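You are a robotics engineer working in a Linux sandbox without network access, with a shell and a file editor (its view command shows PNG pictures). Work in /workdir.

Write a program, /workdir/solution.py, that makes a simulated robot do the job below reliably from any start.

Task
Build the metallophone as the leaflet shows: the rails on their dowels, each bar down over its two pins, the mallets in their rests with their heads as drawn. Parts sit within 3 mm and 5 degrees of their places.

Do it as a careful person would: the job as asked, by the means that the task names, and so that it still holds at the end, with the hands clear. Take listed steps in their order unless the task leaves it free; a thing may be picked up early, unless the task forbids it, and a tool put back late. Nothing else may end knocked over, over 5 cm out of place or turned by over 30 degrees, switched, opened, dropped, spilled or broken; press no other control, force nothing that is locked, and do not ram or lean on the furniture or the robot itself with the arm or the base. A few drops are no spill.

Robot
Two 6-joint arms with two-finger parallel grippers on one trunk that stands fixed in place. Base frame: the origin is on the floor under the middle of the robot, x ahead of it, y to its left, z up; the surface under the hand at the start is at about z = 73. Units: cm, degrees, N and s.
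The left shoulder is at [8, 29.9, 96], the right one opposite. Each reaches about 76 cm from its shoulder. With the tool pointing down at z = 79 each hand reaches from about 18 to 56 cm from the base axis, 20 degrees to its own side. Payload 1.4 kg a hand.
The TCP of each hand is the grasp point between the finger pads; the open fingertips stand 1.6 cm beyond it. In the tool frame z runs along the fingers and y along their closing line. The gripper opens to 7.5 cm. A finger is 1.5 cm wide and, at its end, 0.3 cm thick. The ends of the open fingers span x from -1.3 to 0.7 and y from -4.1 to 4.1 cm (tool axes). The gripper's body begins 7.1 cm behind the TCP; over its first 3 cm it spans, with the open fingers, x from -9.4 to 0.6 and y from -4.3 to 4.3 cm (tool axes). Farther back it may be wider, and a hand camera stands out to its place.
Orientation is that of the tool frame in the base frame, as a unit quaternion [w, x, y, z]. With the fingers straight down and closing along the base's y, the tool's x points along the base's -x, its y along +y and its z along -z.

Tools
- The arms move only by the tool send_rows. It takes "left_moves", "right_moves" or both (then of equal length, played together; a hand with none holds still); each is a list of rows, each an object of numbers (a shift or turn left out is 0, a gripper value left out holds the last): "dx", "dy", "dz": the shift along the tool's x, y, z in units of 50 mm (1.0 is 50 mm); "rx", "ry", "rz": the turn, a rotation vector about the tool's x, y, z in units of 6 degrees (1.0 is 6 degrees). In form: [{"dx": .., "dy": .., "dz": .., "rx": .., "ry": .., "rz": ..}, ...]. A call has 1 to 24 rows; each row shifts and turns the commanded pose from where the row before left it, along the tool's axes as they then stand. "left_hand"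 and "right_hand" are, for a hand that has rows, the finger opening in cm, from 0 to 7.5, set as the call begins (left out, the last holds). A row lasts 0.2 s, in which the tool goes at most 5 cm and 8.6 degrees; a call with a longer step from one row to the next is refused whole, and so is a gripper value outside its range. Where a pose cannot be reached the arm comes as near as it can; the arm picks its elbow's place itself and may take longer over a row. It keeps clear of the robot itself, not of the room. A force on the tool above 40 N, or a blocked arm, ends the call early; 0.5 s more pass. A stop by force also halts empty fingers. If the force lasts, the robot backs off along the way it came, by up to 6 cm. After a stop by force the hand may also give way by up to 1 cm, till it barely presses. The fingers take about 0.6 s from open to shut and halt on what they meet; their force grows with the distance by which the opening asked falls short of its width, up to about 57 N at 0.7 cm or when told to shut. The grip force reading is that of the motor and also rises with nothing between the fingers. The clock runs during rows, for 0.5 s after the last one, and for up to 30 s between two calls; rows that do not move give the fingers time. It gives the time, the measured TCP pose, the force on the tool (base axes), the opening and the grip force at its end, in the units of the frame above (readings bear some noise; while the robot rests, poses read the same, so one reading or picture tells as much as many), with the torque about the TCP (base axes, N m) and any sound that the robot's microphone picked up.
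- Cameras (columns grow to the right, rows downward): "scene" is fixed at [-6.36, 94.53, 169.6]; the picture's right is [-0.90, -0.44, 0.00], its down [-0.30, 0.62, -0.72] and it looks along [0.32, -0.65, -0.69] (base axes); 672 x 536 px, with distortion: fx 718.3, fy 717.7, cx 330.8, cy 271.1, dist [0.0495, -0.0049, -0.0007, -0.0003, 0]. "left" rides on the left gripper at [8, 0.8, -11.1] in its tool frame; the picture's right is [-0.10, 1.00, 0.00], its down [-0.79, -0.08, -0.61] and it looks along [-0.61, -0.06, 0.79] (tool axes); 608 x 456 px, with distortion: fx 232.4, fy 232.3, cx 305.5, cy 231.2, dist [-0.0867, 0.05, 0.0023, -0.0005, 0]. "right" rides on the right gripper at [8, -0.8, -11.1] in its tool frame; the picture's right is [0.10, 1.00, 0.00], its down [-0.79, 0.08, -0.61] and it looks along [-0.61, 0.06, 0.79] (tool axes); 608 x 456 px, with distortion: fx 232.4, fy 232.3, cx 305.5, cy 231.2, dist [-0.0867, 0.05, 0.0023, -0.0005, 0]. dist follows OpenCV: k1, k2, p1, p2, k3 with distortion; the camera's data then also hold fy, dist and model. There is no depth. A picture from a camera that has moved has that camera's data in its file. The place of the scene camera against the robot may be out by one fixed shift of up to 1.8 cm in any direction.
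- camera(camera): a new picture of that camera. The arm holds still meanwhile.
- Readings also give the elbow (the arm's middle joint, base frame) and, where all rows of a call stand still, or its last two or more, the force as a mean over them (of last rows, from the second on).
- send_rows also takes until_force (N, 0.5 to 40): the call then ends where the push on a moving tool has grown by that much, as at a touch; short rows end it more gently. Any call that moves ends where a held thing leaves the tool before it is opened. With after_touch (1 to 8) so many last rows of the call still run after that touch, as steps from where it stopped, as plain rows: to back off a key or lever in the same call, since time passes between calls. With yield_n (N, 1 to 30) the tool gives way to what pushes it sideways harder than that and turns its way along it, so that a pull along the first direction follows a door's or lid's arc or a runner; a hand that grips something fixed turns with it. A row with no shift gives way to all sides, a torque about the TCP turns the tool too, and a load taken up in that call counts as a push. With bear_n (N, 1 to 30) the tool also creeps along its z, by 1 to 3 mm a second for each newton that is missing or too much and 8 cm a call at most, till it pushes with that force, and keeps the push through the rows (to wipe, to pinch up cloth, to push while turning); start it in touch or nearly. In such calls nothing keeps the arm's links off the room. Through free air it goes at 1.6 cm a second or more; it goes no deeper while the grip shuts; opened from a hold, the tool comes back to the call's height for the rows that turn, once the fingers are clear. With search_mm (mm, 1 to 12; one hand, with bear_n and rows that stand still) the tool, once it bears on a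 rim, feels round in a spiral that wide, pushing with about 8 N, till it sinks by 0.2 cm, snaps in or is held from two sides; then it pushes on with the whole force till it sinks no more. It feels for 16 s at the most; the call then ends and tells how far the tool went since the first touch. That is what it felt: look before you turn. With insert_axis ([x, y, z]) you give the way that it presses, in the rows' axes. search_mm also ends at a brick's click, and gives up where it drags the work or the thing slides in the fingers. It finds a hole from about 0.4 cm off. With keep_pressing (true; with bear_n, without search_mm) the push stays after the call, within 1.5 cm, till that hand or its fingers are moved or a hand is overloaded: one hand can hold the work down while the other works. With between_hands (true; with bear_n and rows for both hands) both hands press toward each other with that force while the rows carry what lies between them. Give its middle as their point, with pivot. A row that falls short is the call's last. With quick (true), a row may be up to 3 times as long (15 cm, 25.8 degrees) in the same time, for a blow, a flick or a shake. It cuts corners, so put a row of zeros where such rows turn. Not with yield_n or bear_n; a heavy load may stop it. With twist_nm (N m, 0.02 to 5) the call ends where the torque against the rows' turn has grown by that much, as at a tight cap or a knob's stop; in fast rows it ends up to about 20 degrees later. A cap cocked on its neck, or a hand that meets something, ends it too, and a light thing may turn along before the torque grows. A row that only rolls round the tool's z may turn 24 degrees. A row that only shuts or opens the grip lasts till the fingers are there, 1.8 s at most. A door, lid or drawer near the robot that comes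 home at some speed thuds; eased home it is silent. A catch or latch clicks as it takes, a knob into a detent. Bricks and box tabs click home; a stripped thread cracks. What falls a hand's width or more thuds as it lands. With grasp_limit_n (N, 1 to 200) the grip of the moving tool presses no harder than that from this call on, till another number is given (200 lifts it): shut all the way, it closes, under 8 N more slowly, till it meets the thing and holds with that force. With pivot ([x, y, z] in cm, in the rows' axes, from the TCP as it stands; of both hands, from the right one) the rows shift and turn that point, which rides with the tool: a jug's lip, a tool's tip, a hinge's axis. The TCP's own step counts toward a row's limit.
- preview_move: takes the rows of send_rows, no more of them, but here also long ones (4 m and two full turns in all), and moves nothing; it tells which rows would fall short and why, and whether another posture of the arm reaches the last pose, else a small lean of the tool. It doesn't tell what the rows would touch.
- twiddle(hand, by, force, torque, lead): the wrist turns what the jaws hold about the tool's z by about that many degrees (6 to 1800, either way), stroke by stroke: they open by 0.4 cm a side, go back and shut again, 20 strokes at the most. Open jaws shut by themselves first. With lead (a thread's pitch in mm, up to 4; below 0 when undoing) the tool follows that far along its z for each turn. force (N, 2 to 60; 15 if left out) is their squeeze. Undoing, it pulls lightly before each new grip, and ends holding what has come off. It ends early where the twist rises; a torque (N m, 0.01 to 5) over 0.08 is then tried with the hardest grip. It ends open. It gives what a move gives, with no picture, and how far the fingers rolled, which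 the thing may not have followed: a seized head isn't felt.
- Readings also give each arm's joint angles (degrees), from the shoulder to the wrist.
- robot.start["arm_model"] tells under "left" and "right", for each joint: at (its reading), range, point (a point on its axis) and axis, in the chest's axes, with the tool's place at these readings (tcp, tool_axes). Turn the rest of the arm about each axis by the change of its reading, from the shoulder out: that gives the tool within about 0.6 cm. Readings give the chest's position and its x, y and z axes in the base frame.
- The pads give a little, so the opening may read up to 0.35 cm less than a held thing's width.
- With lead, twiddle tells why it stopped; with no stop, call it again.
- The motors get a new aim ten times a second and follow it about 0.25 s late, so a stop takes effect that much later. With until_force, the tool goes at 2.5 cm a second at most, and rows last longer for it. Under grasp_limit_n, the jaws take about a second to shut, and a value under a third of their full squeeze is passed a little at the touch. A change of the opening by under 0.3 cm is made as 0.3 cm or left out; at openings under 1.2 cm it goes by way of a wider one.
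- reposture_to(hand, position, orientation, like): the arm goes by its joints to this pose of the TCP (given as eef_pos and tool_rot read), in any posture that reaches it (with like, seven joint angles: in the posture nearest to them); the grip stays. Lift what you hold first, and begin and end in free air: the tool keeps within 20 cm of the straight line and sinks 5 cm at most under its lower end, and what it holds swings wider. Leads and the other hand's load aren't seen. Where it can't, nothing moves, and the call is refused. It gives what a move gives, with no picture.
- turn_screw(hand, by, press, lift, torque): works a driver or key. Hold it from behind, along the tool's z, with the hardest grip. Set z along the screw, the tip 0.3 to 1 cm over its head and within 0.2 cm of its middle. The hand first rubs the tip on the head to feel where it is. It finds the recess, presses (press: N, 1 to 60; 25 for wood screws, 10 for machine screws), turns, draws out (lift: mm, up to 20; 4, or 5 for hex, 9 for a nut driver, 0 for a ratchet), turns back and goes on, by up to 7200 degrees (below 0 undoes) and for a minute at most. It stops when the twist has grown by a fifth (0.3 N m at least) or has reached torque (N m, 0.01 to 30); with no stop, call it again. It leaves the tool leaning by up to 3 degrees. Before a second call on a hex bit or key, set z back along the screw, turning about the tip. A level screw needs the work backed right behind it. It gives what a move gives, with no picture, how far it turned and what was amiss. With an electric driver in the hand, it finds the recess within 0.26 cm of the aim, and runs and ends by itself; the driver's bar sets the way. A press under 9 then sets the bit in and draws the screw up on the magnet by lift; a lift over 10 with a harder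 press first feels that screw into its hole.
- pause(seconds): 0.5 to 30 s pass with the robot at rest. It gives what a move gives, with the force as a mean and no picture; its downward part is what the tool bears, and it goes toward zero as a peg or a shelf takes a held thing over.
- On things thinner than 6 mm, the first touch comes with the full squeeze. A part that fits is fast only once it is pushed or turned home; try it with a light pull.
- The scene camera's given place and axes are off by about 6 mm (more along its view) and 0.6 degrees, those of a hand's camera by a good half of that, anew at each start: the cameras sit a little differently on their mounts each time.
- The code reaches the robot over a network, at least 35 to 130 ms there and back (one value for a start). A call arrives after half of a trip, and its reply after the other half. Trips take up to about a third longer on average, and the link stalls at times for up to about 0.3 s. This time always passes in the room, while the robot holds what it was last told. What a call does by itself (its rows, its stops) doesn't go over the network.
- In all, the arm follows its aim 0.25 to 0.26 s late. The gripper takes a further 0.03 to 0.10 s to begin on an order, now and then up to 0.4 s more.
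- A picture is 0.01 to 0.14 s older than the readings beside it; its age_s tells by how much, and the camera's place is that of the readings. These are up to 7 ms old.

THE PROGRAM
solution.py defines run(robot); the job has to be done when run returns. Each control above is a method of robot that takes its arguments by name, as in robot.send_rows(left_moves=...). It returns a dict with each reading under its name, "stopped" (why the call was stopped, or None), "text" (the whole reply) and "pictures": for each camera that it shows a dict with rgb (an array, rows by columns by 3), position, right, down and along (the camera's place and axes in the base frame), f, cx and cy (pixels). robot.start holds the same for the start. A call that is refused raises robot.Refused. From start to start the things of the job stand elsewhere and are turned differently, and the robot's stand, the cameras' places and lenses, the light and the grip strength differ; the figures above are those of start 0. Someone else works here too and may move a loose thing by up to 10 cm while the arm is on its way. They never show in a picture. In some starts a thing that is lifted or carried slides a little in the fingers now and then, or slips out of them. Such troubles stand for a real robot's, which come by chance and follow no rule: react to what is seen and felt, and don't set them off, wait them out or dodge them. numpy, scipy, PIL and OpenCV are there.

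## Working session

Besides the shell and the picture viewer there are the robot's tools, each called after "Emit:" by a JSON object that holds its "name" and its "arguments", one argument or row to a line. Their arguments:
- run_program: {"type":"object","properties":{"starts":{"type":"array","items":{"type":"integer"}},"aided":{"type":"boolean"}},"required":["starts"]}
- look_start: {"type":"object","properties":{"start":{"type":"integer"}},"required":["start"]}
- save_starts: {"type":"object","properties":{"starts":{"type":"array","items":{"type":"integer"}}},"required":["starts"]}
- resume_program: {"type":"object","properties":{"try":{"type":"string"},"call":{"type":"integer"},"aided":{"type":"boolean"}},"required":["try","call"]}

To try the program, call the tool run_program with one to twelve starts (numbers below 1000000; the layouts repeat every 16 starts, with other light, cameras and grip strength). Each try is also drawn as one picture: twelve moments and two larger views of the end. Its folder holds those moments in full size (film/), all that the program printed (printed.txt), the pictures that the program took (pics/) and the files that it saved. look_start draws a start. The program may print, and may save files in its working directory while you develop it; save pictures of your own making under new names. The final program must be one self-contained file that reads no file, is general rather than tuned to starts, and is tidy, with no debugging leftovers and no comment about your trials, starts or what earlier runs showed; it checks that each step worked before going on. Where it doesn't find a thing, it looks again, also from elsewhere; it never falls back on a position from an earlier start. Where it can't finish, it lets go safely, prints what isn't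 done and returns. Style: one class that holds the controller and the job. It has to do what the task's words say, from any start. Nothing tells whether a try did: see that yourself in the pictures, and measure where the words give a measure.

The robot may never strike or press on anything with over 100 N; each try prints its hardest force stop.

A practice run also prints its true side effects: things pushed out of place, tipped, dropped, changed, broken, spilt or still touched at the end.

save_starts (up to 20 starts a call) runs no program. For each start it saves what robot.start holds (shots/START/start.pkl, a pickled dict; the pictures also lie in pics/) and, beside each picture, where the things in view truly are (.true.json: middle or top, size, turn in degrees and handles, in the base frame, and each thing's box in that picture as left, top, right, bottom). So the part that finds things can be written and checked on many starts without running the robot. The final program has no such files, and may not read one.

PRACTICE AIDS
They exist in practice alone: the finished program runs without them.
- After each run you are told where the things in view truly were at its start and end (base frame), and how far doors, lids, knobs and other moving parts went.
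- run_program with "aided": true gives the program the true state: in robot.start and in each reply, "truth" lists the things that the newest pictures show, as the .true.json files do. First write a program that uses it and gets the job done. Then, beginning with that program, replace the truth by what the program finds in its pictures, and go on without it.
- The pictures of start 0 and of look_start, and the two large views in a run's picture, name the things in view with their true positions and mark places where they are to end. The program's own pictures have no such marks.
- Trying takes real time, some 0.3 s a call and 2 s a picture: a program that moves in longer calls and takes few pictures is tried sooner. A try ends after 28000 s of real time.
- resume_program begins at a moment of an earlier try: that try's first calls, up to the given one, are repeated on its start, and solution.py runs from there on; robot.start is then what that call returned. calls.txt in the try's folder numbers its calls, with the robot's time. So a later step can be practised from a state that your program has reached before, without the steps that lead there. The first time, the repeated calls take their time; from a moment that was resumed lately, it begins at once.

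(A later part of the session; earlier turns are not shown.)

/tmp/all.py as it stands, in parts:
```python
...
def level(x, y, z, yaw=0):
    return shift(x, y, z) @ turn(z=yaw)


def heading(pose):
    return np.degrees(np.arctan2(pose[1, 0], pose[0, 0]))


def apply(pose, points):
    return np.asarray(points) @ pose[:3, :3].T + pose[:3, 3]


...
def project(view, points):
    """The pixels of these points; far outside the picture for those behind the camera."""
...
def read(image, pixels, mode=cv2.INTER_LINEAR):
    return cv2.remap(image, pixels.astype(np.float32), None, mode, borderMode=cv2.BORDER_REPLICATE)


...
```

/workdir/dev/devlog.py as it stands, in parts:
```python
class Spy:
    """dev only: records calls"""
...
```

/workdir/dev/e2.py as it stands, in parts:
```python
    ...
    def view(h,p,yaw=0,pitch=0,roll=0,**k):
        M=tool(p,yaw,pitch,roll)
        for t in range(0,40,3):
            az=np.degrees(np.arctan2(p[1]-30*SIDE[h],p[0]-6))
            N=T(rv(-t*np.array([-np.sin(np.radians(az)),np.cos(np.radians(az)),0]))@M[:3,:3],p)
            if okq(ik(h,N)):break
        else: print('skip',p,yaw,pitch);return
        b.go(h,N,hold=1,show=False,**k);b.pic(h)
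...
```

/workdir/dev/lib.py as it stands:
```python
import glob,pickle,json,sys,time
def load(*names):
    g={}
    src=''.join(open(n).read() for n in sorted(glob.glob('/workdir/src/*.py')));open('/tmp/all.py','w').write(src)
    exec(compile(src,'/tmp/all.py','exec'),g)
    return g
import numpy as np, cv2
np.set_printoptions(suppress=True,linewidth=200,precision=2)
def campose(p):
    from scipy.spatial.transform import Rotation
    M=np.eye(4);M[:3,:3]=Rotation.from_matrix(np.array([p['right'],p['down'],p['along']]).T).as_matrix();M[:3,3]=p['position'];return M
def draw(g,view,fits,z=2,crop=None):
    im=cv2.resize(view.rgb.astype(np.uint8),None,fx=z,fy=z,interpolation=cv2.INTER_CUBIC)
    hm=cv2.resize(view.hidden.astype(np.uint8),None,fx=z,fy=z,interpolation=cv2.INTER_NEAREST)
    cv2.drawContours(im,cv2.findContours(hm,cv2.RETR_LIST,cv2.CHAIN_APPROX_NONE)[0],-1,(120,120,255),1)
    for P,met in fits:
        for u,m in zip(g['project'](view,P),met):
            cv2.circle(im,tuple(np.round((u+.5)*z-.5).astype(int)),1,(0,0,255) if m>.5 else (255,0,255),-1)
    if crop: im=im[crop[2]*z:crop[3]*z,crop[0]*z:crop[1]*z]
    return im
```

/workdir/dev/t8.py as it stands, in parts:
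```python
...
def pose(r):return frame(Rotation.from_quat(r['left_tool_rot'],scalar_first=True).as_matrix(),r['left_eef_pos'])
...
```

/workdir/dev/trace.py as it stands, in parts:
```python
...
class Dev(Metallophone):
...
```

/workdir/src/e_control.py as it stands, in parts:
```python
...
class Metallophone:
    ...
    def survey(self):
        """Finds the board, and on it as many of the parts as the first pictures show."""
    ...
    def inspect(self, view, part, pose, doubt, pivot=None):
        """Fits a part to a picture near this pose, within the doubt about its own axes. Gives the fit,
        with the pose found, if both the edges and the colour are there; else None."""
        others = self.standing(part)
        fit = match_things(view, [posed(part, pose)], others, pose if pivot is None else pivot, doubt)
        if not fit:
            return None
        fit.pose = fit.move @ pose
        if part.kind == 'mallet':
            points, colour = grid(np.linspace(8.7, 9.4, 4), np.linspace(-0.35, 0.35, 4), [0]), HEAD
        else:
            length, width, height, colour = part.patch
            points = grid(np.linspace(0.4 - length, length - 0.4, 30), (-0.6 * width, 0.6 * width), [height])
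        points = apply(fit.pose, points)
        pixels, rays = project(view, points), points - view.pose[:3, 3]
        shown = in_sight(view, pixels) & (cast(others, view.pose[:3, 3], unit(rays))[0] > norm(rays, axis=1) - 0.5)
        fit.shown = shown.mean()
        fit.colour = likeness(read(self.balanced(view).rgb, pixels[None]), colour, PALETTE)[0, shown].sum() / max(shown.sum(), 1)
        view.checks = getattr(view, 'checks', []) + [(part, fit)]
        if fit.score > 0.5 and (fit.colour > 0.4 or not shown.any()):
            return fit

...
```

```bash
cd /workdir/runs/010_start0; head -20 printed.txt; ls; ls pics | head
```

```text
  6   10   spot rail [-13.04   0.05  -0.  ] 90 tilt 0 0.84/0.00/0.69 0.59/0.00/0.63 0.84/0.00/0.85 cam 0.70/811 d0.14/0.6
  6   10   spot rail [-7.83  0.01 -0.  ] 90 tilt 0 0.84/0.00/0.69 0.59/0.00/0.60 0.84/0.00/0.68 cam 0.70/811 d0.14/0.6
  6   10   spot red bar [  2.8  -28.41   1.2 ] 90 tilt 0 0.70/0.00/0.52 0.82/0.00/1.00 0.86/0.00/1.00 cam 0.70/811 d0.14/0.6
  6   10   spot orange bar [ 8.48 32.23  0.95] 84 tilt 9 0.30/0.00/0.68 0.71/0.00/0.74 0.70/0.00/0.73 cam 0.70/811 d0.14/0.6
  6   10   spot yellow bar [ 13.56 -28.42   1.2 ] 90 tilt 0 0.60/0.00/0.30 0.66/0.00/0.44 0.84/0.00/0.99 cam 0.70/811 d0.14/0.6
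  6   10   spot green bar [-2.57 28.5   1.2 ] 90 tilt 0 0.56/0.00/0.47 0.35/0.00/0.50 0.86/0.00/1.00 cam 0.70/811 d0.14/0.6
  6   10   spot teal bar [ -2.55 -25.22   1.17] 89 tilt 3 0.86/0.00/1.00 0.86/0.00/1.00 0.64/0.00/0.66 cam 0.70/811 d0.14/0.6
  6   10   spot purple bar [  8.2  -28.41   1.2 ] 90 tilt 0 0.57/0.00/0.50 0.67/0.00/0.49 0.86/0.00/1.00 cam 0.70/811 d0.14/0.6
  6   10   spot pink bar [ 2.83 28.5   1.2 ] 90 tilt 0 0.86/0.00/0.99 0.44/0.00/0.47 0.86/0.00/0.99 cam 0.70/811 d0.14/0.6
  6   10   spot mallet [-11.1   28.11   1.42] 90 tilt 0 0.50/0.00/0.20 0.47/0.00/0.00 0.82/0.00/0.80 cam 0.70/811 d0.14/0.6
  8   19   spot blue bar [13.61 28.53  1.2 ] 90 tilt 0 0.86/0.00/1.00 0.49/0.00/0.59 0.86/0.00/1.00 cam 0.80/1078 d0.28/0.5
ROLL 8 [-0.14  0.17 -0.98] 0.6256163823813314
 16   40   recheck True cam 0.64/477 d0.10/0.8 0.86/0.00/1.00 0.86/0.00/1.00 [-0.04 -0.08  0.   -0.   -0.   -0.36]
 18   42   recheck True cam 0.65/458 d0.23/0.3 0.85/0.00/0.85 0.85/0.00/0.86 [ 0.02 -0.01  0.    0.   -0.    0.02]
 23   51   watch True w2.09 cam 0.67/465 d0.10/0.1 0.84/0.00/0.68 slip 0.19/1.3  F1
True 2.09
 grip vs no snap 0.842510769103565 [-0.2  -0.01  0.06 -0.29 -0.15 -0.22] vs snap [-0.2  -0.03  0.07 -8.29 -0.16 -0.21] 2.09
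 grip vs no snap 0.8425175891691405 [-0.21 -0.01  0.08 -0.2  -0.08 -0.23] vs snap [-0.21 -0.03  0.08 -8.2  -0.1  -0.23] 2.09
 32   68   recheck True cam 0.65/478 d0.04/0.1 0.86/0.00/0.99 0.85/0.00/0.99 [ 0.01  0.04  0.    0.   -0.   -0.08]
ROLL 15 [-0.25  0.17 -0.95] 0.40713884935700684
calls.txt
film
film.png
log.pkl
o016.jpg
o018.jpg
o023.jpg
o024.jpg
o026.jpg
o032.jpg
o035.jpg
o037.jpg
o042.jpg
o043.jpg
o045.jpg
o051.jpg
o054.jpg
o056.jpg
o061.jpg
o062.jpg
o064.jpg
o070.jpg
pics
printed.txt
solution.py
000_left.json
000_left.png
000_right.json
000_right.png
000_scene.json
000_scene.png
003_left.json
003_left.png
007_left.json
007_left.png
```

```bash
cd /workdir; python - <<'E'
p='/workdir/src/e_control.py';s=open(p).read()
s=s.replace("""        view.checks = getattr(view, 'checks', []) + [(part, fit)]
""","""        crosswise = np.abs(fit.edges.along @ fit.pose[:3, 0]) < 0.8
        fit.across = fit.met[crosswise].sum() / max(crosswise.sum(), 10)
        view.checks = getattr(view, 'checks', []) + [(part, fit)]
""")
open(p,'w').write(s)
E
cat >> dev/lib.py <<'E'
class Replay:
    class Refused(Exception):pass
    def __init__(s,run):
        s.start,s.rec=pickle.load(open(glob.glob(f'/workdir/runs/{run}*/log.pkl')[0],'rb'));s.i=0
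    def nxt(s,k):
        kk,a,r=s.rec[s.i];s.i+=1;assert kk==k,(s.i,kk,k);return r
    def camera(s,**a):return s.nxt('camera')
    def send_rows(s,**a):return s.nxt('send_rows')
def dev(g):
    for n in('devlog','trace'):exec(open(f'/workdir/dev/{n}.py').read(),g)
E
cat > dev/t12.py <<'E'
from lib import *
g=load();dev(g);globals().update(g)
import os;os.chdir('/tmp')
s=Dev(Spy(Replay(sys.argv[1])));views=[]
old=s.picture
def pic(arm):
    v=old(arm);views.append(v);return v
s.picture=pic
s.survey()
for v in views:
    print('view',v.n,v.pose[:3,3])
    for p,f in v.checks:print('   ',p.name,f.pose[:3,3],'%.0f'%heading(f.pose),'%.2f across %.2f col %.2f shown %.2f n %d'%(f.score,f.across,f.colour,f.shown,len(f.met)))
cv2.imwrite('/workdir/v/a.png',np.vstack([np.hstack([v.rgb for v in views[i:i+2]]) for i in(1,3)]).astype(np.uint8)[:,:,::-1])
E
cd dev; python t12.py 010 | grep -v spot
```

```text
view 3 [-22.64   9.92  36.9 ]
view 6 [-16.74  12.74  26.89]
    rail [-13.05   0.02   0.13] 90 0.84 across 0.81 col 0.82 shown 1.00 n 273
    rail [-7.83 -0.01  0.06] 90 0.84 across 0.81 col 0.69 shown 1.00 n 215
    rail [-13.02   8.12   0.42] 91 0.59 across 0.39 col 0.63 shown 1.00 n 326
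    rail [-13.04   0.05  -0.  ] 90 0.84 across 0.81 col 0.85 shown 1.00 n 271
    rail [-13.08   0.02   0.21] 90 0.83 across 0.80 col 0.82 shown 1.00 n 248
    rail [-7.83 -0.01  0.06] 90 0.84 across 0.81 col 0.69 shown 1.00 n 215
    rail [-13.09   7.93   0.59] 90 0.59 across 0.45 col 0.60 shown 1.00 n 334
    rail [-7.83  0.01 -0.  ] 90 0.84 across 0.79 col 0.68 shown 1.00 n 231
    red bar [  2.76 -28.32   1.25] 90 0.86 across 0.86 col 1.00 shown 0.88 n 61
    red bar [  2.86 -20.9    0.88] 88 0.70 across 0.77 col 0.52 shown 0.83 n 44
    red bar [  3.21 -35.68   0.56] 96 0.82 across 0.83 col 1.00 shown 0.37 n 34
    red bar [  2.8  -28.41   1.2 ] 90 0.86 across 0.86 col 1.00 shown 0.88 n 61
    orange bar [23.95 52.52 -1.05] 41 0.22 across 0.37 col 0.62 shown 1.00 n 125
    orange bar [23.23 55.31 -0.42] 2 0.30 across 0.38 col 0.68 shown 1.00 n 69
    orange bar [ 8.53 31.81  0.92] 85 0.71 across 0.67 col 0.74 shown 0.85 n 61
    orange bar [ 8.48 32.23  0.95] 84 0.70 across 0.66 col 0.73 shown 0.90 n 60
    yellow bar [ 13.54 -28.38   1.22] 90 0.81 across 0.78 col 0.99 shown 1.00 n 37
    yellow bar [ 11.87 -20.98   2.26] 90 0.60 across 0.65 col 0.30 shown 0.98 n 65
    yellow bar [ 13.84 -34.89   0.47] 84 0.66 across 0.69 col 0.44 shown 1.00 n 54
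    yellow bar [ 13.56 -28.42   1.2 ] 90 0.84 across 0.82 col 0.99 shown 1.00 n 36
    green bar [-2.52 28.55  1.13] 90 0.86 across 0.86 col 1.00 shown 1.00 n 67
    green bar [-2.41 35.17  0.58] 90 0.56 across 0.59 col 0.47 shown 1.00 n 71
    green bar [-2.43 22.73  0.85] 90 0.35 across 0.34 col 0.50 shown 1.00 n 61
    green bar [-2.57 28.5   1.2 ] 90 0.86 across 0.86 col 1.00 shown 1.00 n 67
    teal bar [ -2.53 -28.27   1.19] 92 0.86 across 0.87 col 1.00 shown 0.50 n 31
    teal bar [ -2.55 -25.22   1.17] 89 0.64 across 0.60 col 0.66 shown 0.78 n 45
    purple bar [  8.24 -28.49   1.15] 89 0.86 across 0.86 col 1.00 shown 1.00 n 57
    purple bar [  8.42 -25.21   1.07] 97 0.57 across 0.61 col 0.50 shown 0.98 n 59
    purple bar [  8.55 -34.27   0.64] 93 0.67 across 0.74 col 0.49 shown 1.00 n 57
    purple bar [  8.2  -28.41   1.2 ] 90 0.86 across 0.86 col 1.00 shown 1.00 n 57
    pink bar [ 2.84 28.51  1.18] 90 0.86 across 0.86 col 0.99 shown 1.00 n 61
    pink bar [ 2.81 33.8   0.63] 94 0.44 across 0.51 col 0.47 shown 1.00 n 60
    pink bar [ 2.83 28.5   1.2 ] 90 0.86 across 0.86 col 0.99 shown 1.00 n 61
    mallet [-11.06  28.33   1.22] 90 0.83 across 0.75 col 0.80 shown 1.00 n 100
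    mallet [ 7.89 37.76  1.18] 91 0.43 across 0.34 col 0.52 shown 1.00 n 85
    mallet [20.6  37.42  0.31] -149 0.50 across 0.66 col 0.20 shown 1.00 n 23
    mallet [15.82 58.02 -0.04] -136 0.47 across 0.60 col 0.00 shown 1.00 n 94
    mallet [-11.1   28.11   1.42] 90 0.82 across 0.75 col 0.80 shown 1.00 n 101
    mallet [-11.06  28.33   1.22] 90 0.83 across 0.75 col 0.80 shown 1.00 n 100
    mallet [ 7.89 37.76  1.18] 91 0.43 across 0.34 col 0.52 shown 1.00 n 85
    mallet [20.6  37.42  0.31] -149 0.50 across 0.66 col 0.20 shown 1.00 n 23
    mallet [15.82 58.02 -0.04] -136 0.47 across 0.60 col 0.00 shown 1.00 n 94
    mallet [-1.99 37.27  1.34] 179 0.50 across 0.86 col 0.78 shown 1.00 n 106
    mallet [18.81 41.21  0.41] -125 0.43 across 0.47 col 0.42 shown 1.00 n 100
view 8 [-5.73 23.78 26.91]
    blue bar [13.64 28.54  1.15] 90 0.86 across 0.86 col 1.00 shown 0.58 n 44
    blue bar [13.61 24.81  1.23] 95 0.49 across 0.26 col 0.59 shown 0.90 n 115
    blue bar [13.61 28.53  1.2 ] 90 0.86 across 0.86 col 1.00 shown 0.58 n 44
    mallet [23.8  28.3   0.97] -178 0.38 across 0.29 col 0.00 shown 1.00 n 65
view 11 [-16.2  -12.79  26.44]
    mallet [ -1.93 -37.76   0.81] 180 0.52 across 0.86 col 1.00 shown 1.00 n 106
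    mallet [12.12 30.64  1.75] -92 0.60 across 0.63 col 0.00 shown 1.00 n 84
    mallet [ -1.97 -37.5    1.07] 180 0.52 across 0.86 col 1.00 shown 1.00 n 106
    mallet [ 30.51 -59.99  -0.18] 134 0.64 across 0.11 col 0.06 shown 1.00 n 99
    mallet [ 8.94 38.17  1.  ] -83 0.60 across 0.29 col 0.00 shown 0.25 n 17
view 13 [ -5.9  -23.53  27.08]
```

View /workdir/v/a.png

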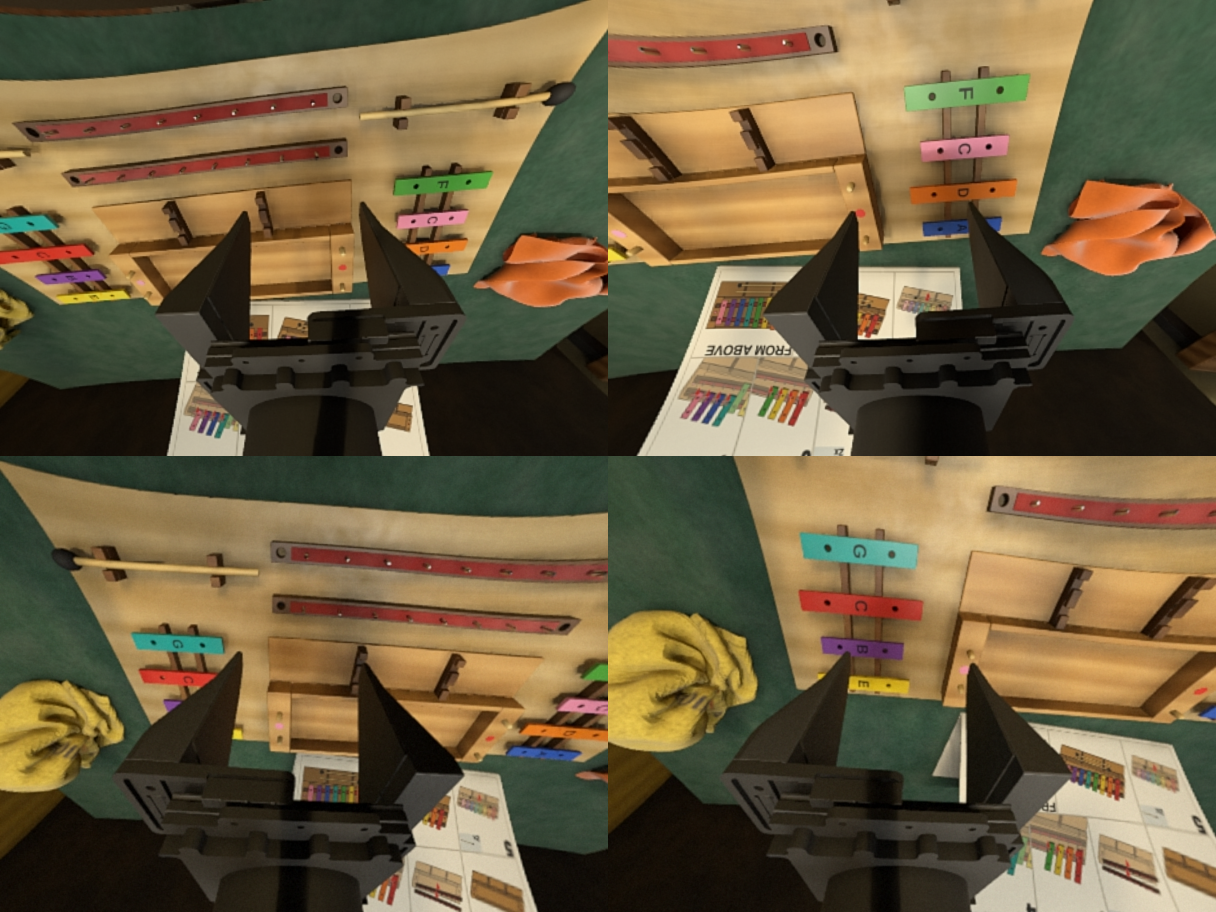

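```bash
cd /workdir; cat > dev/t13.py <<'E'
from lib import *
g=load();dev(g);globals().update(g)
import os,vis0;os.chdir('/tmp')
s=Dev(Spy(Replay('010')));views=[]
old=s.picture
def pic(arm):
    v=old(arm);views.append(v);return v
s.picture=pic;s.say=lambda *a:0
s.survey()
ims=[]
for i,b in enumerate(s.bars):
    v=views[2] if vis0.SLOT[i][1]>0 else views[4]
    P=level(*vis0.SLOT[i],1.2,90)
    U,W=np.meshgrid(np.linspace(1.5,-1.5,150),np.linspace(1.5,-1.5,150))
    ims.append(read(v.rgb,project(v,apply(P,np.dstack([W,U,0*U+.49]))),cv2.INTER_CUBIC))
cv2.imwrite('/workdir/v/a.png',np.hstack(ims).clip(0,255).astype(np.uint8)[:,:,::-1])
E
cd dev; python t13.py; cd ..; python - <<'E'
import cv2,numpy as np
a=cv2.imread('/workdir/v/a.png');b=cv2.imread('/workdir/runs/010_start0/o016.jpg');c=cv2.imread('/workdir/runs/010_start0/o042.jpg')
cv2.imwrite('/workdir/v/b.png',np.vstack([a,np.hstack([b[100:700,300:900],c[100:700,300:900]])]))
E
```

```text
(no output)
```

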